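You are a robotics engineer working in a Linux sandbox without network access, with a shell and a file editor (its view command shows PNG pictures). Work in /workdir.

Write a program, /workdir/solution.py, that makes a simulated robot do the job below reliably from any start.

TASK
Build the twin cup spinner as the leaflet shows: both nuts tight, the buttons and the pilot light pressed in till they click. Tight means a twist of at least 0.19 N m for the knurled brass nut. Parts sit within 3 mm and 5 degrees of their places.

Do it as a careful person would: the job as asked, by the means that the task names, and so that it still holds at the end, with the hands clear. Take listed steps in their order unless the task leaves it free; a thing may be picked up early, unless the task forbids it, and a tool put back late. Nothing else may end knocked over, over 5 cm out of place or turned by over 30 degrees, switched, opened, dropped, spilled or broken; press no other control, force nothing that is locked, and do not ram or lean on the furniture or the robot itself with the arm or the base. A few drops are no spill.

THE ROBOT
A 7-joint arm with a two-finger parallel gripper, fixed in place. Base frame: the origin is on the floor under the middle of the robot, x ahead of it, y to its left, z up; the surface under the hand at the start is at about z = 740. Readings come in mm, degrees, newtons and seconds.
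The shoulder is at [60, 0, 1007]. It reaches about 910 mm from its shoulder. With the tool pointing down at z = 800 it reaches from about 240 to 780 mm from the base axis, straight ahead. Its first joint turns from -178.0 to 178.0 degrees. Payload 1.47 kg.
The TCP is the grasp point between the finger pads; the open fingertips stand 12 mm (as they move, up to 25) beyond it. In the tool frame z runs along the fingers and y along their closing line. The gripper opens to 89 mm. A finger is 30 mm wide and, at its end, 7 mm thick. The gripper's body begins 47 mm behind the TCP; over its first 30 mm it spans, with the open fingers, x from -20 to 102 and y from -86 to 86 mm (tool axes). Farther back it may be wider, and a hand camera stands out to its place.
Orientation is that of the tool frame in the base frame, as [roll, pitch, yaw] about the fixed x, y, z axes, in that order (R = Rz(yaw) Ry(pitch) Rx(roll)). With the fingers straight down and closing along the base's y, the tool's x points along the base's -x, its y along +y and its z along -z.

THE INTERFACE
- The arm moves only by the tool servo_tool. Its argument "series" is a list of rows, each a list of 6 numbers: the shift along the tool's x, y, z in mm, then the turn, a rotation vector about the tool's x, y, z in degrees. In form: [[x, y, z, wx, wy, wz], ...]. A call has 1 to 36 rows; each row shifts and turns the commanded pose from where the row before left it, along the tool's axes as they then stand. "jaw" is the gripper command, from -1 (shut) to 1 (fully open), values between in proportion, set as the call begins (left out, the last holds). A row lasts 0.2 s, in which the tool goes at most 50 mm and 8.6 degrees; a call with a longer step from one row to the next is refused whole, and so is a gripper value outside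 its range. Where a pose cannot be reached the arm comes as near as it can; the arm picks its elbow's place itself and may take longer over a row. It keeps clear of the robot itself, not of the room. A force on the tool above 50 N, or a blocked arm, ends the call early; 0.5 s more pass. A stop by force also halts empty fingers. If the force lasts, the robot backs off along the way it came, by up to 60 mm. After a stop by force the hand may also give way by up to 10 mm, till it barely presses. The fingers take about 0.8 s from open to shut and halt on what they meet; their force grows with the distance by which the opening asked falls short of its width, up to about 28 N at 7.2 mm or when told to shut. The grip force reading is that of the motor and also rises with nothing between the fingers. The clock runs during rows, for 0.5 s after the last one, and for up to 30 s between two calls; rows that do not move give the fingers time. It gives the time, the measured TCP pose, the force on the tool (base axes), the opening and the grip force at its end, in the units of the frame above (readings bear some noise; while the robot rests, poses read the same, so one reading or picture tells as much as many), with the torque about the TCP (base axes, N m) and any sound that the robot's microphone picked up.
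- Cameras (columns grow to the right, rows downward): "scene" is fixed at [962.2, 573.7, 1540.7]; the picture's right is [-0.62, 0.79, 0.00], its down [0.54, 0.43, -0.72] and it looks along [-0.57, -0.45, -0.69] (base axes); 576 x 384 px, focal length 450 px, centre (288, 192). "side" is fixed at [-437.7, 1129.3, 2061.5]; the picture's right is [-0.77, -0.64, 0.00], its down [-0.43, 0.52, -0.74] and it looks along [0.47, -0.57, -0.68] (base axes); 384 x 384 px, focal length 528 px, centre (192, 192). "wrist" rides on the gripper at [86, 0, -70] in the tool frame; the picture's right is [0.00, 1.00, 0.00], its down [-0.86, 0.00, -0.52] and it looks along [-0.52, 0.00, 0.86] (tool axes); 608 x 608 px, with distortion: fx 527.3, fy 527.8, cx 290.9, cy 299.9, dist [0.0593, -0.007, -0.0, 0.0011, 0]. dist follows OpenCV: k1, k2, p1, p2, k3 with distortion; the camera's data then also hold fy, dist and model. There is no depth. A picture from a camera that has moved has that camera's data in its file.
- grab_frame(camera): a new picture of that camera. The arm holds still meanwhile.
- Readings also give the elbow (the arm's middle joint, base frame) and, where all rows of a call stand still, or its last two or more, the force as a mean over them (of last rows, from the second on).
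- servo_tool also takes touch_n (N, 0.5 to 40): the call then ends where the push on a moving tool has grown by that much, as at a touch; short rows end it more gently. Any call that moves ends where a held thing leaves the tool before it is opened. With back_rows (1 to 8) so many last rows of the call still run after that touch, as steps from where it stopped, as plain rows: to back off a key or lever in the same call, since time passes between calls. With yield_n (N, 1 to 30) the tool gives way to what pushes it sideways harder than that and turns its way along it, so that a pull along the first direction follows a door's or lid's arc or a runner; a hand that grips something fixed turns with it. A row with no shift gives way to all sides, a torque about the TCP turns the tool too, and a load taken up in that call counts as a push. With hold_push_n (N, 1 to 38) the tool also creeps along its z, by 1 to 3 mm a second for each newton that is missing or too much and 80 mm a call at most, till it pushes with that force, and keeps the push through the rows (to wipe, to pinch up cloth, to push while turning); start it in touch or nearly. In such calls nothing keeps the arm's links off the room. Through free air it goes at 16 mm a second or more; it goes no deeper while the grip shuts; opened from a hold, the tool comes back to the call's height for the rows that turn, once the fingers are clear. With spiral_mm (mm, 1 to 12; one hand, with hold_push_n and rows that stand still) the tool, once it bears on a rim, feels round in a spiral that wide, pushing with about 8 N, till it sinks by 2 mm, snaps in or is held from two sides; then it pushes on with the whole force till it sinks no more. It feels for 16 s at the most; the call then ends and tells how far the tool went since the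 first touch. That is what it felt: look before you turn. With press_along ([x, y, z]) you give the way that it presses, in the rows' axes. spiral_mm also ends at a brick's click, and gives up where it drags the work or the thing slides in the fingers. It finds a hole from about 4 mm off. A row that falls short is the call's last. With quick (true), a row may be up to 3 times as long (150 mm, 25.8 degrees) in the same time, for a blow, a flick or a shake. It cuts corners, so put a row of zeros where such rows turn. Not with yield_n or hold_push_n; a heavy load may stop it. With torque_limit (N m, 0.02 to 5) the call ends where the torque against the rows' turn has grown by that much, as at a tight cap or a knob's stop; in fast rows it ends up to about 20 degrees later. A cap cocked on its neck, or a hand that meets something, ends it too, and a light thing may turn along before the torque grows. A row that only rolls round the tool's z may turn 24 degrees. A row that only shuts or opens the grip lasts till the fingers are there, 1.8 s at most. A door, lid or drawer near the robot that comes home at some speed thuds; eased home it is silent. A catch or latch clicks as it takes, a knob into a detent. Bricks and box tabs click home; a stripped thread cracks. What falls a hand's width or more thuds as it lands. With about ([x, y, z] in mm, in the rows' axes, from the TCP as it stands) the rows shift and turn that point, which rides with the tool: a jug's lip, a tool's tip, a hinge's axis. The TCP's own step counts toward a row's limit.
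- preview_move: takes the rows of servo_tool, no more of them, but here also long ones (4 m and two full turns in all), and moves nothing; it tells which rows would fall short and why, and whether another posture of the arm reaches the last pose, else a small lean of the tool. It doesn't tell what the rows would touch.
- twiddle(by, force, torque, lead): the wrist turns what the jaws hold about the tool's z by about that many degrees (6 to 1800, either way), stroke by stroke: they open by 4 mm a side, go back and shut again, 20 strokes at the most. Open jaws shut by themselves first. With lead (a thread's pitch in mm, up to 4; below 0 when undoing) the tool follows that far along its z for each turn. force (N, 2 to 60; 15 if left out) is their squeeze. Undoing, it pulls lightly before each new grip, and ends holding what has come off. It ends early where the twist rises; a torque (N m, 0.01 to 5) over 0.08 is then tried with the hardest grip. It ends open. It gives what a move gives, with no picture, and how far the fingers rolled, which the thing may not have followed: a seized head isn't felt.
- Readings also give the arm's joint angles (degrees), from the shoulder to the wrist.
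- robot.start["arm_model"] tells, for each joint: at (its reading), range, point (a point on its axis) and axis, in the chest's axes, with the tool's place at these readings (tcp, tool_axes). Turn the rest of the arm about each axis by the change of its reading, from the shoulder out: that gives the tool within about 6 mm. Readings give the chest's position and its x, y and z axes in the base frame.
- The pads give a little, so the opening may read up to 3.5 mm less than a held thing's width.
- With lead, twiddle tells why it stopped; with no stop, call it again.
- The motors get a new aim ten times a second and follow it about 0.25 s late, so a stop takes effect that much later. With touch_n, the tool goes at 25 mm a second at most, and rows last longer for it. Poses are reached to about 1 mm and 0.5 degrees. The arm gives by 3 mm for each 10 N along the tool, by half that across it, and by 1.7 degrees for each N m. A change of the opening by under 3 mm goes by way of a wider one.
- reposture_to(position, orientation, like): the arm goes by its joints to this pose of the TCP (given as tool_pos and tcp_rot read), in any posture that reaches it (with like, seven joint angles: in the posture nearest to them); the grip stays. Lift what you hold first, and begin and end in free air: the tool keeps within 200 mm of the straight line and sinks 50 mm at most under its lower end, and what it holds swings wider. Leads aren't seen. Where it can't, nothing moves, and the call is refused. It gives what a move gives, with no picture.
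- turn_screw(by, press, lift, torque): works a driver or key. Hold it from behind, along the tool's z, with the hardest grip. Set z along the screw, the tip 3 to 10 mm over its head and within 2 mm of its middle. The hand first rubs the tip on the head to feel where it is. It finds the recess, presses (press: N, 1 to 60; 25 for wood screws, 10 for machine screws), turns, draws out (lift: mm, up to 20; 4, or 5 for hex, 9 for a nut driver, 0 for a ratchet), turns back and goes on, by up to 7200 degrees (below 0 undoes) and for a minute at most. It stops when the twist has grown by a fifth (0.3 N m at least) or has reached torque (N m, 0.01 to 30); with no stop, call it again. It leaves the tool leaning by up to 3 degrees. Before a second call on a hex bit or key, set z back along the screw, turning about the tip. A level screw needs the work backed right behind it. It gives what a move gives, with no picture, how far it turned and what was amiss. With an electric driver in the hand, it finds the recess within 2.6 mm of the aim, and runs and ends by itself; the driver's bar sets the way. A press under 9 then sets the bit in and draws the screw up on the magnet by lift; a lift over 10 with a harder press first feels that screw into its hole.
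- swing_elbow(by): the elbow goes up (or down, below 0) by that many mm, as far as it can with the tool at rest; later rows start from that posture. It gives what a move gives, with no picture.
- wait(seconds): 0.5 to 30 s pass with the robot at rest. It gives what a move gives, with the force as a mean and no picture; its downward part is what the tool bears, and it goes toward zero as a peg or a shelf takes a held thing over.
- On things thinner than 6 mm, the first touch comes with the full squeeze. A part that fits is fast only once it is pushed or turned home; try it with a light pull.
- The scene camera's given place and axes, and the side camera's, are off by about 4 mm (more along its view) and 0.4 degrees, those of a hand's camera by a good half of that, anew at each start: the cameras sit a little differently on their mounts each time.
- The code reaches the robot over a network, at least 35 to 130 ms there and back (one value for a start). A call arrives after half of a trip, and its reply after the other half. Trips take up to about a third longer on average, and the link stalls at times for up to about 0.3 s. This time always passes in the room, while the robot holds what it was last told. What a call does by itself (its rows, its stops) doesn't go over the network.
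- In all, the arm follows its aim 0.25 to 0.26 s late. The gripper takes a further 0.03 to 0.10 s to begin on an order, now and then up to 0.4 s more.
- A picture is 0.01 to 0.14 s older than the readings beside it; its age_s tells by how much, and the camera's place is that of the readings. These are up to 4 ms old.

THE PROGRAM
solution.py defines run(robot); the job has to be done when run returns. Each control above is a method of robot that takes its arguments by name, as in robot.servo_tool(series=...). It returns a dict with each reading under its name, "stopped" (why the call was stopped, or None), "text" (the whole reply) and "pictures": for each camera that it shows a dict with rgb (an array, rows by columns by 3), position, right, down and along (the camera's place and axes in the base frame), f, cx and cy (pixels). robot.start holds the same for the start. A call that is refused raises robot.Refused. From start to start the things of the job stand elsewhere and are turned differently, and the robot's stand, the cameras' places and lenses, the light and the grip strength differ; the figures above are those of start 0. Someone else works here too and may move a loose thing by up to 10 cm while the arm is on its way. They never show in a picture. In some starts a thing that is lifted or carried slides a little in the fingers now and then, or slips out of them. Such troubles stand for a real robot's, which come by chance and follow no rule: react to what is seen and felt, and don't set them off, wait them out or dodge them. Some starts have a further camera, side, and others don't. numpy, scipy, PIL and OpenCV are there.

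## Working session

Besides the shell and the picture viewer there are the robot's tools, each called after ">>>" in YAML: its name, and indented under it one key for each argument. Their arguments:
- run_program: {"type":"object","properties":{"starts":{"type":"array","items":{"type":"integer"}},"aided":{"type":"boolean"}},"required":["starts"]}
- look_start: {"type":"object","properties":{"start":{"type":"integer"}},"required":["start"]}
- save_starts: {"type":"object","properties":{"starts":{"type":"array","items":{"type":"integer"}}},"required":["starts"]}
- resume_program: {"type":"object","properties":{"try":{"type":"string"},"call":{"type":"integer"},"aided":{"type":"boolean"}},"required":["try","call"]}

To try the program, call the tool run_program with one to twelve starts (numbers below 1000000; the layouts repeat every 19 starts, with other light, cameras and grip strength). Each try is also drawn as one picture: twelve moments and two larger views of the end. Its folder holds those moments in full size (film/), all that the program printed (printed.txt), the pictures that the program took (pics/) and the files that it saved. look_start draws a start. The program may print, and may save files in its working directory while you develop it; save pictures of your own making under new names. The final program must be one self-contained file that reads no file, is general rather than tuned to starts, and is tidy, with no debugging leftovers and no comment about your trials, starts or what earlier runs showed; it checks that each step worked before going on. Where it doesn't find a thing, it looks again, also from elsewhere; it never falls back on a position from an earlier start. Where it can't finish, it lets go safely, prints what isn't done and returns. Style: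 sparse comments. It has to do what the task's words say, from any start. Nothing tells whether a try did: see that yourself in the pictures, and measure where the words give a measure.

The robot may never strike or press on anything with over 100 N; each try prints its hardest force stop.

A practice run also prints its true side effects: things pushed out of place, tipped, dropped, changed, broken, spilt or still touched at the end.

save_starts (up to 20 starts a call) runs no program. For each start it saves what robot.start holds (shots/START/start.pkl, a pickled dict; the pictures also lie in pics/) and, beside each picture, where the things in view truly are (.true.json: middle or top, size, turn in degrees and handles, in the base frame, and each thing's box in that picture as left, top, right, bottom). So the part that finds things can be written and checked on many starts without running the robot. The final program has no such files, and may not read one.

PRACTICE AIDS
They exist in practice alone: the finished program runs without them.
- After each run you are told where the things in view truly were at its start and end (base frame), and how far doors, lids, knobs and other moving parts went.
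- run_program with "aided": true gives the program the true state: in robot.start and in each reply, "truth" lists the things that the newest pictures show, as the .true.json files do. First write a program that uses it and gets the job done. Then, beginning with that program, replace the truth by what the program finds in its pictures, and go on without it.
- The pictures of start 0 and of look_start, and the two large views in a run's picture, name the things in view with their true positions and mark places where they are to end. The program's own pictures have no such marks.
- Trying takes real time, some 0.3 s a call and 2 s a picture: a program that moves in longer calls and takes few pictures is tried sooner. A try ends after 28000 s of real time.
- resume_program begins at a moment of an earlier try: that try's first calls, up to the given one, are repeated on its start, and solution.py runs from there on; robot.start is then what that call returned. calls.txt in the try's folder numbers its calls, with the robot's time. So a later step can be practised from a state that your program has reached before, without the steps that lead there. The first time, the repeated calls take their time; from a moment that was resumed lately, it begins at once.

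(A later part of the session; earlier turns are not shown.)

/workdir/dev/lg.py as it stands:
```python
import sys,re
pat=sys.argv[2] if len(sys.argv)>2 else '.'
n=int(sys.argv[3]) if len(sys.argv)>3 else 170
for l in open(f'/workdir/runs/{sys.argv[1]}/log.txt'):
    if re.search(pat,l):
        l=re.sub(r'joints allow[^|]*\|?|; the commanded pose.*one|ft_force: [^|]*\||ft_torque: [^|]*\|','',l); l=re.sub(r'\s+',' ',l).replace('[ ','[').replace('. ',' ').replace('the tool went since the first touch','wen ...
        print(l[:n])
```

>>> run_program:
  starts: [33,34,37,22,25,27,29,35]
  aided: true

```text
start 33: the program ran to its end; ended at 2413 s after 1369 calls; force stops 0; side effects: none; picture: runs/018_start33/film.png
truly, at the start (base frame, mm): motor hood middle [373.0, 631.0, 801.0], turned 137.0 degrees; gear motor middle [292.0, 818.0, 778.0], turned 63.0 degrees; spacer tube middle [198.0, 665.0, 799.0], turned -45.0 degrees; roller post middle [396.0, 354.0, 775.0], turned -45.0 degrees; roller middle [622.0, 276.0, 766.0], turned -119.0 degrees; roller middle [665.0, 233.0, 766.0], turned -119.0 degrees; drip pan middle [561.0, 202.0, 760.0], turned 39.0 degrees; orange foam arm middle [792.0, 318.0, 782.0], turned 135.0 degrees; gear motor middle [147.0, 760.0, 766.0], turned 119.0 degrees; spacer tube middle [240.0, 622.0, 799.0], turned -45.0 degrees; roller post middle [445.0, 304.0, 775.0], turned -45.0 degrees; roller middle [707.0, 191.0, 766.0], turned -119.0 degrees; roller middle [750.0, 148.0, 766.0], turned -119.0 degrees; drip pan middle [618.0, 106.0, 760.0], turned -156.0 degrees; orange foam arm middle [735.0, 262.0, 782.0], turned 135.0 degrees; knurled brass nut middle [203.0, 582.0, 759.0], turned -33.0 degrees
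truly, at the end (base frame, mm): motor hood middle [366.0, 638.0, 801.0], turned 136.0 degrees; gear motor middle [419.0, 498.0, 814.0], turned -45.0 degrees; spacer tube middle [376.0, 480.0, 805.0], turned -74.0 degrees; roller post middle [562.0, 474.0, 781.0], turned -45.0 degrees; roller middle [571.0, 481.0, 799.0], turned 45.0 degrees; roller middle [554.0, 466.0, 799.0], turned -136.0 degrees; drip pan middle [613.0, 422.0, 766.0], turned 135.0 degrees; orange foam arm middle [505.0, 412.0, 815.0], turned 134.0 degrees; gear motor middle [478.0, 558.0, 814.0], turned -45.0 degrees; spacer tube middle [496.0, 600.0, 805.0], turned -130.0 degrees; roller post middle [503.0, 415.0, 781.0], turned -45.0 degrees; roller middle [511.0, 423.0, 799.0], turned 45.0 degrees; roller middle [494.0, 407.0, 799.0], turned 45.0 degrees; drip pan middle [555.0, 362.0, 766.0], turned 135.0 degrees; orange foam arm middle [565.0, 471.0, 815.0], turned 135.0 degrees; knurled brass nut middle [376.0, 481.0, 863.0], turned -44.0 degrees

start 34: the program ran to its end; ended at 2833 s after 1686 calls; force stops 0; side effects: none; picture: runs/018_start34/film.png
truly, at the start (base frame, mm): motor hood middle [305.0, 543.0, 801.0], turned -45.0 degrees; gear motor middle [333.0, 745.0, 766.0], turned -63.0 degrees; spacer tube middle [127.0, 594.0, 799.0], turned -45.0 degrees; roller post middle [325.0, 283.0, 775.0], turned -45.0 degrees; roller middle [552.0, 205.0, 766.0], turned -125.0 degrees; roller middle [594.0, 163.0, 766.0], turned -125.0 degrees; drip pan middle [487.0, 101.0, 760.0], turned 164.0 degrees; orange foam arm middle [721.0, 247.0, 782.0], turned 135.0 degrees; gear motor middle [117.0, 696.0, 766.0], turned -41.0 degrees; spacer tube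 middle [170.0, 552.0, 799.0], turned -45.0 degrees; roller post middle [375.0, 233.0, 775.0], turned -45.0 degrees; roller middle [636.0, 120.0, 766.0], turned -125.0 degrees; roller middle [679.0, 78.0, 766.0], turned -125.0 degrees; drip pan middle [631.0, -11.0, 760.0], turned 136.0 degrees; orange foam arm middle [665.0, 191.0, 782.0], turned 135.0 degrees; knurled brass nut middle [214.0, 753.0, 749.0], turned 71.0 degrees
truly, at the end (base frame, mm): motor hood middle [150.0, 493.0, 852.0], turned 75.0 degrees; gear motor middle [391.0, 909.0, 763.0], turned 61.0 degrees; spacer tube middle [424.0, 529.0, 805.0], turned -102.0 degrees; roller post middle [491.0, 404.0, 781.0], turned -45.0 degrees; roller middle [499.0, 412.0, 799.0], turned 45.0 degrees; roller middle [483.0, 395.0, 799.0], turned 45.0 degrees; drip pan middle [543.0, 350.0, 766.0], turned -45.0 degrees; orange foam arm middle [721.0, 247.0, 782.0], turned 135.0 degrees; gear motor middle [408.0, 487.0, 814.0], turned -45.0 degrees; spacer tube middle [318.0, 486.0, 759.0], turned -40.0 degrees; roller post middle [431.0, 344.0, 781.0], turned -45.0 degrees; roller middle [439.0, 352.0, 799.0], turned -72.0 degrees; roller middle [424.0, 337.0, 799.0], turned -62.0 degrees; drip pan middle [484.0, 292.0, 766.0], turned 135.0 degrees; orange foam arm middle [493.0, 401.0, 815.0], turned 134.0 degrees; knurled brass nut middle [214.0, 753.0, 749.0], turned 70.0 degrees
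solution.py:1863: UserWarning: Gimbal lock detected. Setting third angle to zero since it is not possible to uniquely determine all angles.
  views = self.inspect(part)

start 37: the program ran to its end; ended at 2623 s after 1434 calls; force stops 0; side effects: none; picture: runs/018_start37/film.png
truly, at the start (base frame, mm): motor hood middle [500.0, 168.0, 801.0], turned -90.0 degrees; gear motor middle [399.0, 433.0, 766.0], turned 126.0 degrees; spacer tube middle [410.0, 330.0, 799.0], turned -90.0 degrees; roller post middle [330.0, -30.0, 775.0], turned -90.0 degrees; roller middle [435.0, -245.0, 766.0], turned -167.0 degrees; roller middle [435.0, -305.0, 766.0], turned -167.0 degrees; drip pan middle [303.0, -240.0, 760.0], turned -89.0 degrees; orange foam arm middle [585.0, -335.0, 782.0], turned 90.0 degrees; gear motor middle [574.0, 302.0, 778.0], turned -83.0 degrees; spacer tube middle [410.0, 270.0, 799.0], turned -90.0 degrees; roller post middle [330.0, -100.0, 775.0], turned -90.0 degrees; roller middle [435.0, -365.0, 766.0], turned -167.0 degrees; roller middle [435.0, -425.0, 766.0], turned -167.0 degrees; drip pan middle [308.0, -479.0, 758.0], turned -6.0 degrees; orange foam arm middle [505.0, -335.0, 782.0], turned 90.0 degrees; knurled brass nut middle [274.0, 105.0, 747.0], turned -144.0 degrees
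truly, at the end (base frame, mm): motor hood middle [491.0, 74.0, 807.0], turned -90.0 degrees; gear motor middle [532.0, 56.0, 814.0], turned -90.0 degrees; spacer tube middle [405.0, 74.0, 805.0], turned -136.0 degrees; roller post middle [532.0, -62.0, 781.0], turned 90.0 degrees; roller middle [544.0, -62.0, 799.0], turned 160.0 degrees; roller middle [521.0, -62.0, 799.0], turned 0.0 degrees; drip pan middle [532.0, -136.0, 766.0], turned -90.0 degrees; orange foam arm middle [449.0, -66.0, 816.0], turned 90.0 degrees; gear motor middle [448.0, 56.0, 814.0], turned -90.0 degrees; spacer tube middle [573.0, 74.0, 805.0], turned -158.0 degrees; roller post middle [448.0, -62.0, 781.0], turned -90.0 degrees; roller middle [460.0, -62.0, 799.0], turned 0.0 degrees; roller middle [437.0, -62.0, 799.0], turned 176.0 degrees; drip pan middle [447.0, -136.0, 766.0], turned 90.0 degrees; orange foam arm middle [533.0, -66.0, 815.0], turned 91.0 degrees; knurled brass nut middle [406.0, 74.0, 863.0], turned 41.0 degrees

start 22: the program ran to its end; ended at 2959 s after 1654 calls; force stops 0; side effects: none; picture: runs/018_start22/film.png
truly, at the start (base frame, mm): motor hood middle [235.0, 543.0, 801.0], turned -45.0 degrees; gear motor middle [-33.0, 599.0, 766.0], turned 130.0 degrees; spacer tube middle [57.0, 594.0, 799.0], turned -45.0 degrees; roller post middle [255.0, 283.0, 775.0], turned -45.0 degrees; roller middle [481.0, 205.0, 766.0], turned -120.0 degrees; roller middle [523.0, 163.0, 766.0], turned -120.0 degrees; drip pan middle [390.0, 129.0, 760.0], turned -45.0 degrees; orange foam arm middle [651.0, 247.0, 782.0], turned 135.0 degrees; gear motor middle [103.0, 634.0, 778.0], turned 47.0 degrees; spacer tube middle [99.0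, 552.0, 799.0], turned -45.0 degrees; roller post middle [304.0, 233.0, 775.0], turned -45.0 degrees; roller middle [566.0, 120.0, 766.0], turned -120.0 degrees; roller middle [608.0, 78.0, 766.0], turned -120.0 degrees; drip pan middle [684.0, 25.0, 754.0], turned 96.0 degrees; orange foam arm middle [594.0, 191.0, 782.0], turned 135.0 degrees; knurled brass nut middle [170.0, 778.0, 750.0], turned 25.0 degrees
truly, at the end (base frame, mm): motor hood middle [294.0, 471.0, 807.0], turned -45.0 degrees; gear motor middle [277.0, 428.0, 814.0], turned -45.0 degrees; spacer tube middle [235.0, 410.0, 805.0], turned 41.0 degrees; roller post middle [361.0, 344.0, 781.0], turned 135.0 degrees; roller middle [370.0, 352.0, 799.0], turned 45.0 degrees; roller middle [429.0, 411.0, 799.0], turned 46.0 degrees; drip pan middle [473.0, 351.0, 766.0], turned 135.0 degrees; orange foam arm middle [364.0, 341.0, 815.0], turned 136.0 degrees; gear motor middle [337.0, 487.0, 814.0], turned -45.0 degrees; spacer tube middle [354.0, 530.0, 805.0], turned -68.0 degrees; roller post middle [420.0, 403.0, 781.0], turned -45.0 degrees; roller middle [413.0, 395.0, 799.0], turned -135.0 degrees; roller middle [353.0, 336.0, 799.0], turned -137.0 degrees; drip pan middle [413.0, 292.0, 766.0], turned 135.0 degrees; orange foam arm middle [423.0, 401.0, 816.0], turned 135.0 degrees; knurled brass nut middle [235.0, 410.0, 863.0], turned -101.0 degrees
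solution.py:1903: UserWarning: Gimbal lock detected. Setting third angle to zero since it is not possible to uniquely determine all angles.
  self.inspect(part)

start 25: the program ran to its end; ended at 3025 s after 1904 calls; force stops 0; side effects: twin nut0 on the floor; picture: runs/018_start25/film.png
truly, at the start (base frame, mm): motor hood middle [270.0, 578.0, 801.0], turned -45.0 degrees; gear motor middle [349.0, 747.0, 766.0], turned 28.0 degrees; spacer tube middle [92.0, 629.0, 799.0], turned -45.0 degrees; roller post middle [290.0, 318.0, 775.0], turned -45.0 degrees; roller middle [516.0, 240.0, 766.0], turned -126.0 degrees; roller middle [559.0, 198.0, 766.0], turned -126.0 degrees; drip pan middle [375.0, 197.0, 760.0], turned -11.0 degrees; orange foam arm middle [686.0, 283.0, 782.0], turned 135.0 degrees; gear motor middle [-10.0, 639.0, 763.0], turned -136.0 degrees; spacer tube middle [134.0, 587.0, 799.0], turned -45.0 degrees; roller post middle [339.0, 269.0, 775.0], turned -45.0 degrees; roller middle [601.0, 156.0, 766.0], turned -126.0 degrees; roller middle [643.0, 113.0, 766.0], turned -126.0 degrees; drip pan middle [588.0, -18.0, 758.0], turned -17.0 degrees; orange foam arm middle [629.0, 226.0, 782.0], turned 135.0 degrees; knurled brass nut middle [167.0, 371.0, 750.0], turned 116.0 degrees
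truly, at the end (base frame, mm): motor hood middle [329.0, 506.0, 807.0], turned -45.0 degrees; gear motor middle [373.0, 522.0, 814.0], turned -45.0 degrees; spacer tube middle [271.0, 446.0, 805.0], turned -16.0 degrees; roller post middle [456.0, 438.0, 781.0], turned -45.0 degrees; roller middle [464.0, 446.0, 799.0], turned 45.0 degrees; roller middle [448.0, 430.0, 799.0], turned 45.0 degrees; drip pan middle [508.0, 386.0, 766.0], turned 135.0 degrees; orange foam arm middle [686.0, 283.0, 782.0], turned 135.0 degrees; gear motor middle [209.0, 527.0, 778.0], turned 135.0 degrees; spacer tube middle [389.0, 565.0, 805.0], turned -105.0 degrees; roller post middle [396.0, 379.0, 781.0], turned -45.0 degrees; roller middle [404.0, 388.0, 799.0], turned -135.0 degrees; roller middle [388.0, 372.0, 799.0], turned -50.0 degrees; drip pan middle [449.0, 326.0, 766.0], turned -45.0 degrees; orange foam arm middle [458.0, 436.0, 815.0], turned -135.0 degrees; knurled brass nut middle [339.0, 530.0, 7.0], turned 130.0 degrees
solution.py:1863: UserWarning: Gimbal lock detected. Setting third angle to zero since it is not possible to uniquely determine all angles.
  views = self.inspect(part)

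start 27: the program ran to its end; ended at 4597 s after 2733 calls; force stops 0; side effects: none; picture: runs/018_start27/film.png
truly, at the start (base frame, mm): motor hood middle [463.0, 331.0, 801.0], turned 83.0 degrees; gear motor middle [533.0, 452.0, 778.0], turned 23.0 degrees; spacer tube middle [410.0, 480.0, 799.0], turned -90.0 degrees; roller post middle [330.0, 120.0, 775.0], turned -90.0 degrees; roller middle [435.0, -95.0, 766.0], turned -162.0 degrees; roller middle [435.0, -155.0, 766.0], turned -162.0 degrees; drip pan middle [372.0, -345.0, 755.0], turned 156.0 degrees; orange foam arm middle [585.0, -185.0, 782.0], turned 90.0 degrees; gear motor middle [408.0, 560.0, 766.0], turned -141.0 degrees; spacer tube middle [410.0, 420.0, 799.0], turned -90.0 degrees; roller post middle [330.0, 50.0, 775.0], turned -90.0 degrees; roller middle [435.0, -215.0, 766.0], turned -162.0 degrees; roller middle [435.0, -275.0, 766.0], turned -162.0 degrees; drip pan middle [487.0, -350.0, 754.0], turned -168.0 degrees; orange foam arm middle [505.0, -185.0, 782.0], turned 90.0 degrees; knurled brass nut middle [450.0, 480.0, 759.0], turned 79.0 degrees
truly, at the end (base frame, mm): motor hood middle [491.0, 225.0, 807.0], turned -90.0 degrees; gear motor middle [532.0, 206.0, 814.0], turned -90.0 degrees; spacer tube middle [405.0, 224.0, 805.0], turned 36.0 degrees; roller post middle [481.0, 162.0, 763.0], turned -44.0 degrees; roller middle [544.0, 89.0, 799.0], turned 177.0 degrees; roller middle [521.0, 89.0, 799.0], turned 179.0 degrees; drip pan middle [449.0, 14.0, 766.0], turned -90.0 degrees; orange foam arm middle [448.0, 87.0, 805.0], turned 90.0 degrees; gear motor middle [448.0, 205.0, 814.0], turned -90.0 degrees; spacer tube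 middle [574.0, 224.0, 805.0], turned -125.0 degrees; roller post middle [532.0, 89.0, 781.0], turned 90.0 degrees; roller middle [435.0, -215.0, 766.0], turned -169.0 degrees; roller middle [435.0, -275.0, 766.0], turned -169.0 degrees; drip pan middle [532.0, 14.0, 766.0], turned 90.0 degrees; orange foam arm middle [532.0, 84.0, 815.0], turned 0.0 degrees; knurled brass nut middle [574.0, 224.0, 863.0], turned 37.0 degrees
solution.py:1863: UserWarning: Gimbal lock detected. Setting third angle to zero since it is not possible to uniquely determine all angles.
  views = self.inspect(part)

start 29: the program ran to its end; ended at 2766 s after 1546 calls; force stops 0; side effects: none; picture: runs/018_start29/film.png
truly, at the start (base frame, mm): motor hood middle [341.0, 578.0, 801.0], turned -45.0 degrees; gear motor middle [410.0, 762.0, 766.0], turned 15.0 degrees; spacer tube middle [163.0, 629.0, 799.0], turned -45.0 degrees; roller post middle [361.0, 318.0, 775.0], turned -45.0 degrees; roller middle [587.0, 240.0, 766.0], turned -121.0 degrees; roller middle [629.0, 198.0, 766.0], turned -121.0 degrees; drip pan middle [528.0, 132.0, 760.0], turned 152.0 degrees; orange foam arm middle [757.0, 283.0, 782.0], turned 135.0 degrees; gear motor middle [196.0, 722.0, 778.0], turned 136.0 degrees; spacer tube middle [205.0, 587.0, 799.0], turned -45.0 degrees; roller post middle [410.0, 269.0, 775.0], turned -45.0 degrees; roller middle [672.0, 156.0, 766.0], turned -121.0 degrees; roller middle [714.0, 113.0, 766.0], turned -121.0 degrees; drip pan middle [669.0, 81.0, 760.0], turned 131.0 degrees; orange foam arm middle [700.0, 226.0, 782.0], turned 135.0 degrees; knurled brass nut middle [130.0, 703.0, 747.0], turned -29.0 degrees
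truly, at the end (base frame, mm): motor hood middle [402.0, 505.0, 807.0], turned -45.0 degrees; gear motor middle [349.0, 837.0, 763.0], turned 106.0 degrees; spacer tube middle [342.0, 446.0, 805.0], turned 1.0 degrees; roller post middle [527.0, 438.0, 781.0], turned 135.0 degrees; roller middle [535.0, 446.0, 799.0], turned -144.0 degrees; roller middle [518.0, 431.0, 799.0], turned 65.0 degrees; drip pan middle [578.0, 387.0, 766.0], turned 135.0 degrees; orange foam arm middle [757.0, 283.0, 782.0], turned 135.0 degrees; gear motor middle [443.0, 522.0, 814.0], turned -45.0 degrees; spacer tube middle [460.0, 564.0, 805.0], turned -72.0 degrees; roller post middle [467.0, 380.0, 781.0], turned -45.0 degrees; roller middle [475.0, 388.0, 799.0], turned 45.0 degrees; roller middle [459.0, 371.0, 799.0], turned 45.0 degrees; drip pan middle [519.0, 326.0, 766.0], turned -45.0 degrees; orange foam arm middle [529.0, 436.0, 815.0], turned 137.0 degrees; knurled brass nut middle [341.0, 446.0, 863.0], turned -88.0 degrees

start 35: the program ran to its end; ended at 2648 s after 1693 calls; force stops 0; side effects: twin nut0 on the floor; picture: runs/018_start35/film.png
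truly, at the start (base frame, mm): motor hood middle [374.0, 506.0, 766.0], turned 86.0 degrees; gear motor middle [539.0, 245.0, 778.0], turned -34.0 degrees; spacer tube middle [410.0, 380.0, 799.0], turned -90.0 degrees; roller post middle [330.0, 20.0, 775.0], turned -90.0 degrees; roller middle [435.0, -195.0, 766.0], turned -170.0 degrees; roller middle [435.0, -255.0, 766.0], turned -170.0 degrees; drip pan middle [319.0, -168.0, 760.0], turned 44.0 degrees; orange foam arm middle [585.0, -285.0, 782.0], turned 90.0 degrees; gear motor middle [664.0, 349.0, 766.0], turned 53.0 degrees; spacer tube middle [410.0, 320.0, 799.0], turned -90.0 degrees; roller post middle [330.0, -50.0, 775.0], turned -90.0 degrees; roller middle [435.0, -315.0, 766.0], turned -170.0 degrees; roller middle [435.0, -375.0, 766.0], turned -170.0 degrees; drip pan middle [345.0, -442.0, 756.0], turned 81.0 degrees; orange foam arm middle [505.0, -285.0, 782.0], turned 90.0 degrees; knurled brass nut middle [269.0, 140.0, 752.0], turned -93.0 degrees
truly, at the end (base frame, mm): motor hood middle [489.0, 125.0, 807.0], turned -90.0 degrees; gear motor middle [532.0, 106.0, 814.0], turned -90.0 degrees; spacer tube middle [406.0, 125.0, 805.0], turned -142.0 degrees; roller post middle [532.0, -12.0, 781.0], turned 90.0 degrees; roller middle [544.0, -11.0, 799.0], turned 0.0 degrees; roller middle [521.0, -11.0, 799.0], turned 0.0 degrees; drip pan middle [532.0, -86.0, 766.0], turned 90.0 degrees; orange foam arm middle [448.0, -17.0, 815.0], turned -89.0 degrees; gear motor middle [449.0, 106.0, 814.0], turned -89.0 degrees; spacer tube middle [574.0, 124.0, 805.0], turned -167.0 degrees; roller post middle [448.0, -12.0, 781.0], turned -90.0 degrees; roller middle [460.0, -12.0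, 800.0], turned -178.0 degrees; roller middle [437.0, -12.0, 800.0], turned 178.0 degrees; drip pan middle [448.0, -86.0, 766.0], turned 90.0 degrees; orange foam arm middle [532.0, -16.0, 815.0], turned 90.0 degrees; knurled brass nut middle [193.0, 249.0, 7.0], turned -74.0 degrees
```

```bash
cd /workdir; g(){ python3 dev/lg.py $1 "$2" 180 | awk -F'[][|]' "\$2>=$3 && \$2<=$4" | grep -v PRINT | cut -c1-170; echo; }; P='DROP|TROUBLE|SKIPPED|spot|plan|shove|inspect'; for s in 33 34 22 25 27 29 35 37; do echo $s $(grep -a SKIPPED runs/018_start$s/log.txt | tr '\n' ' '); done; g 018_start33 "$P" 330 520; g 018_start29 "$P" 75 330
```

```text
33 [490|1119s] SKIPPED hood [815|2046s] SKIPPED pilot light [815|2046s] SKIPPED button [815|2046s] SKIPPED button
34 [206|629s] SKIPPED motor [808|1559s] SKIPPED spacer tube [1066|2023s] SKIPPED hood [1239|2470s] SKIPPED nut [1239|2470s] SKIPPED pilot light [1239|2470s] SKIPPED button [1239|2470s] SKIPPED button [1670|3163s] SKIPPED foam arm
22
25 [552|1200s] SKIPPED motor [1130|2202s] SKIPPED nut [1890|3347s] SKIPPED foam arm
27 [957|2742s] SKIPPED pilot light [1701|4103s] SKIPPED roller post [1765|4254s] SKIPPED roller [1765|4254s] SKIPPED roller [2200|4936s] SKIPPED drip pan [2721|5942s] SKIPPED foam arm
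29 [274|741s] SKIPPED motor [1532|3134s] SKIPPED foam arm
35 [900|1931s] SKIPPED nut
37
[353|831s] spot spacer tube [((0.72), [-13.0, 267.0, 47.0]), ((0.15), [-167.0, 270.0, 65.0])] 
[359|841s] inspect spacer tube [-12.9 266.6 47 0 -0 -0 ] 0.73 99.00 [84, 85] 
[365|849s] inspect spacer tube [-12.8 266.5 46.8 -0 -0 -0.4] 0.73 99.00 [86, 87] 
[365|855s] plan spacer tube True [-12.7 274.7 98.6 -180 15 -90.4] [92.2 124 104.7 180 15 180 ] 14 20.00 12.00 
[412|954s] inspect spacer tube [-80.1 379.9 47 -0 0 0.1] 0.82 99.00 [92, 93] 
[412|959s] plan spacer tube True [-80.1 379.9 96 180 0 30.1] [-84 124 102.1 180 0 -0 ] 14 32.00 0.00 
[449|1030s] inspect hood [19.6 232.8 48.5 0 0 91.8] 0.85 38.35 [98, 99] 
[449|1032s] plan hood True [19.6 232.8 92.7 -180 -0 -178.2] [0 124 99.2 180 0 0 ] 53 71.00 0.00 
[458|1054s] DROP hood [19 233.1 74.3 0 -0.2 91.8] 
[461|1065s] TROUBLE dropped 
[466|1077s] TROUBLE there is no free way 
[469|1083s] TROUBLE there is no free way 
[472|1087s] TROUBLE there is no free way 
[475|1092s] TROUBLE there is no free way 
[478|1097s] TROUBLE there is no free way 
[481|1103s] TROUBLE there is no free way 
[484|1108s] TROUBLE there is no free way 
[487|1114s] TROUBLE there is no free way 
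[490|1119s] SKIPPED hood 
[500|1132s] inspect nut [-136.9 54.8 6.9 0 -0 88.9] 0.80 14.71 [102, 103] 
[500|1134s] plan nut True [-136.8 55 29 180 -15 -121.1] [83.8 123.9 133.1 180 -15 15 ] 25.20 35.20 5.00 
[513|1164s] DROP nut [34.5 112.5 137.1 -3 -6.6 161.3] 
[516|1167s] TROUBLE dropped 

[77|327s] inspect motor [188.8 299.3 13.3 -0 0 -30 ] 0.62 32.55 [23, 24] 
[83|352s] inspect hood [9.6 217.9 48.8 -0 0 -90 ] 0.72 31.53 [25, 26] 
[83|359s] plan hood False [9.6 217.9 93 -180 0 0 ] [-130 535 81.2 180 0 60 ] 53 71.00 0.00 
[116|427s] inspect motor [188.5 299.4 13.6 -0 0 -30.1] 0.67 20.20 [30, 31] 
[116|427s] plan motor False [148.9 310.8 34.9 150 -0 149.9] [64.7 283.6 47.2 150 0 30 ] 27 37.00 130 
[127|449s] DROP motor [188.2 298.8 71.2 -0.3 -0.1 -30.2] 
[130|453s] TROUBLE dropped 
[159|498s] spot motor [((0.6), [198.0, 395.0, 10.0])] 
[165|507s] inspect motor [198.3 395.3 11 -90 0 60.9] 0.61 33.54 [42, 43] 
[171|514s] inspect motor [8.7 422.2 25.8 -0 0 90.8] 0.63 24.32 [44, 45] 
[171|515s] plan motor False [9 404.9 60.4 180 -15 90.8] [20.1 246.4 60.6 180 -15 30 ] 46 64.00 10.00 
[201|565s] inspect motor [35.2 255.4 25.7 0 0 30.1] 0.54 27.36 [49, 50] 
[201|565s] plan motor True [15.8 265 68.8 -180 -0 120.1] [60 118 105.1 180 0 0 ] 20 38.00 70 
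[235|637s] inspect motor [198.3 395.4 10.8 -90 0 60.9] 0.65 30.11 [55, 56] 
[235|653s] TROUBLE there is no way to take the motor 
[258|692s] inspect motor [198.2 395.4 11.1 -90 0 60.9] 0.59 25.76 [61, 62] 
[258|709s] TROUBLE there is no way to take the motor 
[274|741s] SKIPPED motor 
[280|749s] inspect spacer tube [-80.5 320.3 47.1 -0 0 -0.4] 0.81 99.00 [67, 68] 
[280|753s] plan spacer tube True [-83.4 318.6 95.8 -180 -15 29.6] [80.7 123.1 101.6 180 -15 15 ] 14 32.00 0.00 
[290|774s] DROP spacer tube [-80.9 319.6 79.6 0.2 0.2 -150.3] 
[293|778s] TROUBLE dropped 
[320|816s] spot spacer tube [((0.81), [-80.0, 320.0, 47.0]), ((0.16), [-144.0, 153.0, 53.0])] 
[326|825s] inspect spacer tube [-80 320.4 46.9 -0 0 -3.2] 0.78 99.00 [79, 80] 
```

```bash
cd /workdir && g(){ python3 dev/lg.py $1 "$2" 180 | awk -F'[][|]' "\$2>=$3 && \$2<=$4" | grep -v PRINT | cut -c1-150; echo; }; P='DROP|TROUBLE|SKIPPED|spot|plan|shove|inspect'; g 018_start34 "$P" 206 1070 | grep -v "no free way"; g 018_start25 "$P" 75 552
```

```text
[206|629s] SKIPPED motor 
[212|640s] inspect spacer tube [-79.5 320.3 46.2 -0 -0 -0.2] 0.56 99.00 [55, 56] 
[212|645s] plan spacer tube True [-79.5 320.3 95.3 180 -0 29.8] [84 124 102.1 180 0 15 ] 14 32.00 0.00 
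[223|672s] DROP spacer tube [42.7 200.9 172.7 -0.2 -0 -160.1] 
[226|676s] TROUBLE dropped 
[253|712s] spot spacer tube [((0.39), [-57.0, 148.0, 5.0]), ((0.33), [-71.0, 248.0, 10.0])] 
[259|723s] inspect spacer tube [-57.6 148.1 3.9 -0 -90 -0 ] 0.38 99.00 [67, 68] 
[265|732s] inspect spacer tube [-57.7 148.5 2.2 -171.6 -87.2 171.5] 0.00 99.00 [69, 70] 
[277|749s] spot spacer tube [((0.32), [-58.0, 148.0, 8.0]), ((0.27), [113.0, 39.0, 9.0])] 
[337|835s] spot spacer tube [((0.4), [133.0, -368.0, 2.0]), ((0.39), [-186.0, 340.0, 5.0])] 
[343|854s] inspect spacer tube [132.8 -370 -2.7 -179.9 -90 -90.1] 0.00 99.00 [95, 96] 
[355|873s] spot spacer tube [((0.29), [89.0, -274.0, 51.0]), ((0.28), [37.0, -254.0, 43.0])] 
[415|941s] spot drip pan [((0.6), [-174.0, -223.0, 8.0]), ((0.14), [-142.0, -403.0, 46.0])] 
[415|961s] spot spacer tube [((0.54), [-81.0, -90.0, 11.0]), ((0.46), [-58.0, -131.0, 9.0])] 
[423|982s] inspect spacer tube [-79 -90.2 3.8 178.3 -84.8 -86.9] 0.00 99.00 [121, 122] 
[423|982s] TROUBLE a spacer tube could not be made out 
[445|1013s] inspect spacer tube [-80.2 380.4 46.6 -0 0 -2.8] 0.63 99.00 [127, 128] 
[445|1018s] plan spacer tube True [-75.7 384.4 95.7 -180 0 42.2] [89.8 122.4 102.1 180 0 -15 ] 14 32.00 6.00 
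[488|1095s] spot spacer tube [((0.32), [-191.0, -239.0, 23.0]), ((0.2), [-236.0, -33.0, -9.0])] 
[548|1179s] spot spacer tube [((0.4), [-190.0, 341.0, 7.0]), ((0.38), [-162.0, 235.0, 47.0])] 
[556|1199s] inspect spacer tube [-192.1 340.8 6.1 -93.1 -83 -176.9] 0.28 99.00 [157, 158] 
[559|1202s] inspect spacer tube [-188.9 340.1 3.1 90 -90 0 ] 0.30 99.00 [157, 158, 159] 
[562|1207s] inspect spacer tube [-188.7 340.5 2.7 90 -90 0 ] 0.29 99.00 [157, 158, 159, 160] 
[564|1210s] TROUBLE the arm fell short 
[579|1224s] inspect spacer tube [-188.2 339.7 4.5 -0.1 -90 90.1] 0.36 99.00 [161, 162] 
[582|1228s] inspect spacer tube [-188.2 339.6 4.6 -90 -75 179.9] 0.33 99.00 [161, 162, 163] 
[585|1231s] inspect spacer tube [-189.9 339.5 1.9 -87.7 -81.4 177.8] 0.00 99.00 [161, 162, 163, 164] 
[594|1241s] TROUBLE the arm fell short 
[623|1275s] spot spacer tube [((0.45), [-190.0, 340.0, 3.0]), ((0.24), [-41.0, 247.0, 6.0])] 
[683|1352s] spot spacer tube [((0.42), [-190.0, 340.0, 2.0]), ((0.32), [-132.0, -437.0, 62.0])] 
[689|1365s] inspect spacer tube [-133 -436.7 62.6 0 0 -0.1] 0.05 99.00 [195, 196] 
[701|1380s] spot spacer tube [((0.13), [-184.0, -419.0, 49.0]), ((0.11), [-81.0, -357.0, 52.0])] 
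[761|1464s] spot spacer tube [((0.65), [-23.0, 175.0, 7.0]), ((0.47), [62.0, 247.0, 4.0])] 
[769|1486s] inspect spacer tube [-22.6 174.7 7.6 0 -90 9.6] 0.67 99.00 [221, 222] 
[769|1493s] TROUBLE there is no way to take the spacer tube 
[792|1529s] inspect spacer tube [-22.6 174.8 6.5 0 -90 9.7] 0.85 99.00 [227, 228] 
[792|1535s] TROUBLE there is no way to take the spacer tube 
[808|1559s] SKIPPED spacer tube 
[814|1568s] inspect hood [9.9 217.9 48.4 0 0 -89.9] 0.85 28.19 [233, 234] 
[814|1570s] plan hood True [9.9 217.9 92.6 -180 -0 0.1] [0 124 99.2 180 0 0 ] 53 71.00 0.00 
[825|1598s] DROP hood [7.9 185.4 184.9 -0.1 0.5 -90 ] 
[828|1602s] TROUBLE dropped 
[854|1635s] spot hood [((0.64), [6.0, 263.0, 26.0]), ((0.11), [-12.0, 231.0, 101.0])] 
[860|1644s] inspect hood [5.9 263.1 26.2 -161.7 -90 72.7] 0.68 93.76 [245, 246] 
[866|1652s] inspect hood [6.1 262.9 26.4 -72.5 -90 -16.6] 0.79 93.93 [247, 248] 
[866|1655s] shove [-21.2 342.8 36.3 180 15 120 ] [-59.3 320.8 36.3 180 15 120 ] [-10.1 255.6 26.4 -72.5 -90 -6.2] 
[880|1679s] inspect hood [4.5 255.8 26 -166.6 -90 80.8] 0.73 96.31 [249, 250] 
[880|1682s] shove [-124.4 226.5 29.8 180 15 150 ] [-102.4 264.7 29.8 180 15 150 ] [21.2 266.5 26 -166.6 -90 72.6] 
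[895|1706s] inspect hood [18.2 260.2 27.7 -174.3 -87.6 87.4] 0.62 31.33 [251, 252] 
[895|1709s] shove [-111 231.5 29.8 180 15 150 ] [-89 269.6 29.8 180 15 150 ] [34.8 270.8 27.7 -174.3 -87.6 79.2] 
[910|1733s] inspect hood [31.8 265.2 27.7 -173.6 -87.5 85.7] 0.65 32.63 [253, 254] 
[910|1737s] shove [-98.8 268.6 26.8 180 0 30 ] [-60.7 290.6 26.8 180 0 30 ] [55 267.7 27.7 -173.6 -87.5 78.8] 
[925|1760s] inspect hood [58.3 271.7 26 -47.3 -90 -43.3] 0.74 86.67 [255, 256] 
[925|1761s] plan hood False [-40.8 209.8 29.6 -180 -15 89.4] [-218.5 472.1 18.1 180 -15 90 ] 3 21.00 172.50 
[958|1817s] inspect hood [-119.4 538.9 13.8 -88.2 -90 -2 ] 0.79 69.53 [260, 261] 
[958|1818s] plan hood False [-218 484.1 19.6 -180 -60 89.9] [-125.8 436.5 92.1 180 30 180 ] 3 21.00 120 
[990|1874s] inspect hood [-120.5 535.4 36 180 0 179.6] 0.59 12.83 [265, 266] 
[990|1875s] plan hood False [-120.9 484.6 77.8 -180 45 -90.4] [-140 258.2 150.8 180 -45 90 ] 53 71.00 40 
[1006|1912s] TROUBLE the hood met something on its way 
[1034|1962s] inspect hood [-120.2 535.2 36.4 -180 0 179.7] 0.54 23.37 [274, 275] 
[1040|1971s] inspect hood [-120.5 535 36.6 180 0 179.8] 0.62 56.48 [276, 277] 
[1040|1972s] plan hood False [-120.7 484.2 78.4 -180 45 -90.2] [-119.1 263.8 150.8 180 -45 120 ] 53 71.00 40 
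[1066|2023s] SKIPPED hood 

[77|343s] inspect hood [10 218.1 48.6 -0 -0 -90.1] 0.79 18.48 [23, 24] 
[77|350s] plan hood False [10 218.1 92.8 180 0 -0.1] [-130 -285 93.2 180 0 -90 ] 53 71.00 0.00 
[105|414s] inspect motor [185.9 281.7 13.6 0 -0 -16.8] 0.63 37.83 [28, 29] 
[105|415s] plan motor False [169 286.8 38.4 180 30 163.2] [-42.4 235 50.8 180 30 -0 ] 46 64.00 0.00 
[140|474s] inspect motor [-58.7 235 26.2 0 0 180 ] 0.78 15.87 [33, 34] 
[140|474s] plan motor True [-57.7 235 59.2 180 -15 -0 ] [42 107 95 180 -15 90.] 46 64.00 16.00 
[150|491s] DROP motor [-58.9 235.1 53.6 0.2 -0.2 179.9] 
[153|494s] TROUBLE dropped 
[181|529s] spot motor [((0.67), [-58.0, 235.0, 26.0])] 
[187|539s] inspect motor [-58.5 234.3 25.7 0 -0 -179.4] 0.78 15.94 [45, 46] 
[193|547s] inspect motor [-58.4 234.4 26 0 0 -179.5] 0.76 16.11 [47, 48] 
[193|547s] plan motor True [-57.5 234.4 59 -180 15 -179.5] [42 107 95 180 15 -90.] 46 64.00 16.00 
[222|619s] inspect motor [-144.9 458.7 11.2 90 -0 178.6] 0.62 11.74 [53, 54] 
[222|620s] plan motor False [-143.1 458.6 33.3 -180 45 178.6] [-169.2 521.1 24.2 180 -45 -30 ] 52 70.00 60 
[232|641s] TROUBLE the held thing left the tool 
[261|696s] spot motor [((0.74), [-133.0, 514.0, 19.0]), ((0.1), [33.0, 443.0, 14.0])] 
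[267|711s] inspect motor [-132.9 513.9 19.6 90 -33.6 80.6] 0.78 14.38 [65, 66] 
[273|718s] inspect motor [-133 514 19.3 90.1 -33.4 80.6] 0.81 15.25 [67, 68] 
[273|719s] plan motor False [-133.6 509.8 17 -179.9 -3.4 80.7] [-150.4 510.2 21.2 180 -60 -30 ] 52 70.00 60 
[303|766s] inspect motor [-149.9 510 26.2 31 -90 28.6] 0.77 2.50 [72, 73] 
[307|772s] inspect motor [-150.2 510.2 26.3 -22.4 -90 82 ] 0.78 7.86 [72, 73, 74] 
[312|778s] inspect motor [-150.1 510.2 26.1 -18.3 -90 77.9] 0.78 10.28 [72, 73, 74, 75] 
[312|779s] plan motor True [-161.8 490.2 28.2 -180 30 -120.4] [-42 103.9 85.1 180 -60 90 ] 46 64.00 5.00 
[325|804s] TROUBLE the held thing left the tool 
[351|846s] spot motor [((0.62), [-98.0, 309.0, 23.0])] 
[357|857s] inspect motor [-98.3 308.9 22.8 90 -0 97.9] 0.67 23.64 [86, 87] 
[363|866s] inspect motor [-98 309.2 23.4 90 0 97.9] 0.73 13.53 [88, 89] 
[363|867s] plan motor False [-117.2 294.5 60.5 -180 0 -172.1] [-39 247 60.1 180 0 -0 ] 20 38.00 65 
[395|920s] inspect motor [-59.3 235.1 23.2 90 0 -89.9] 0.68 24.24 [93, 94] 
[395|921s] plan motor False [-88.3 247 55.1 180 30 -179.9] [-91.9 223 55 180 -60 -0 ] 20 38.00 60 
[426|973s] inspect motor [-60.1 235.1 26.1 -0 0 89.7] 0.65 24.95 [98, 99] 
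[426|973s] plan motor True [-60.1 234.2 59.1 -180 -15 -90.3] [-42 107 95 180 -15 90.] 46 64.00 16.00 
[437|995s] TROUBLE the held thing left the tool 
[463|1028s] spot button [((0.74), [57.0, 301.0, 10.0])] 
[463|1029s] spot motor [((0.66), [7.0, 278.0, 23.0])] 
[469|1039s] inspect motor [6.8 278.2 23 90 -0 127.6] 0.64 20.71 [110, 111] 
[475|1048s] inspect motor [6.6 278.4 23.1 90 -0 127.9] 0.78 14.19 [112, 113] 
[475|1048s] plan motor False [14 268.9 54.5 180 0 -52.1] [-20 252 54.4 180 0 90 ] 52 70.00 65 
[506|1105s] inspect motor [-18.8 240.3 23.2 90 -0 -89.9] 0.76 14.35 [117, 118] 
[506|1106s] plan motor False [2.1 252.4 60.3 180 -0 0.1] [1 252 60.1 180 0 -0 ] 20 38.00 65 
[532|1152s] inspect motor [-20.4 239.5 23.4 90 0 -90.2] 0.64 17.72 [122, 123] 
[532|1153s] plan motor False [-60.4 251.7 52.5 -180 -60 -0.2] [-99 213 66.1 180 30 180 ] 20 38.00 70 
[552|1200s] SKIPPED motor 
```

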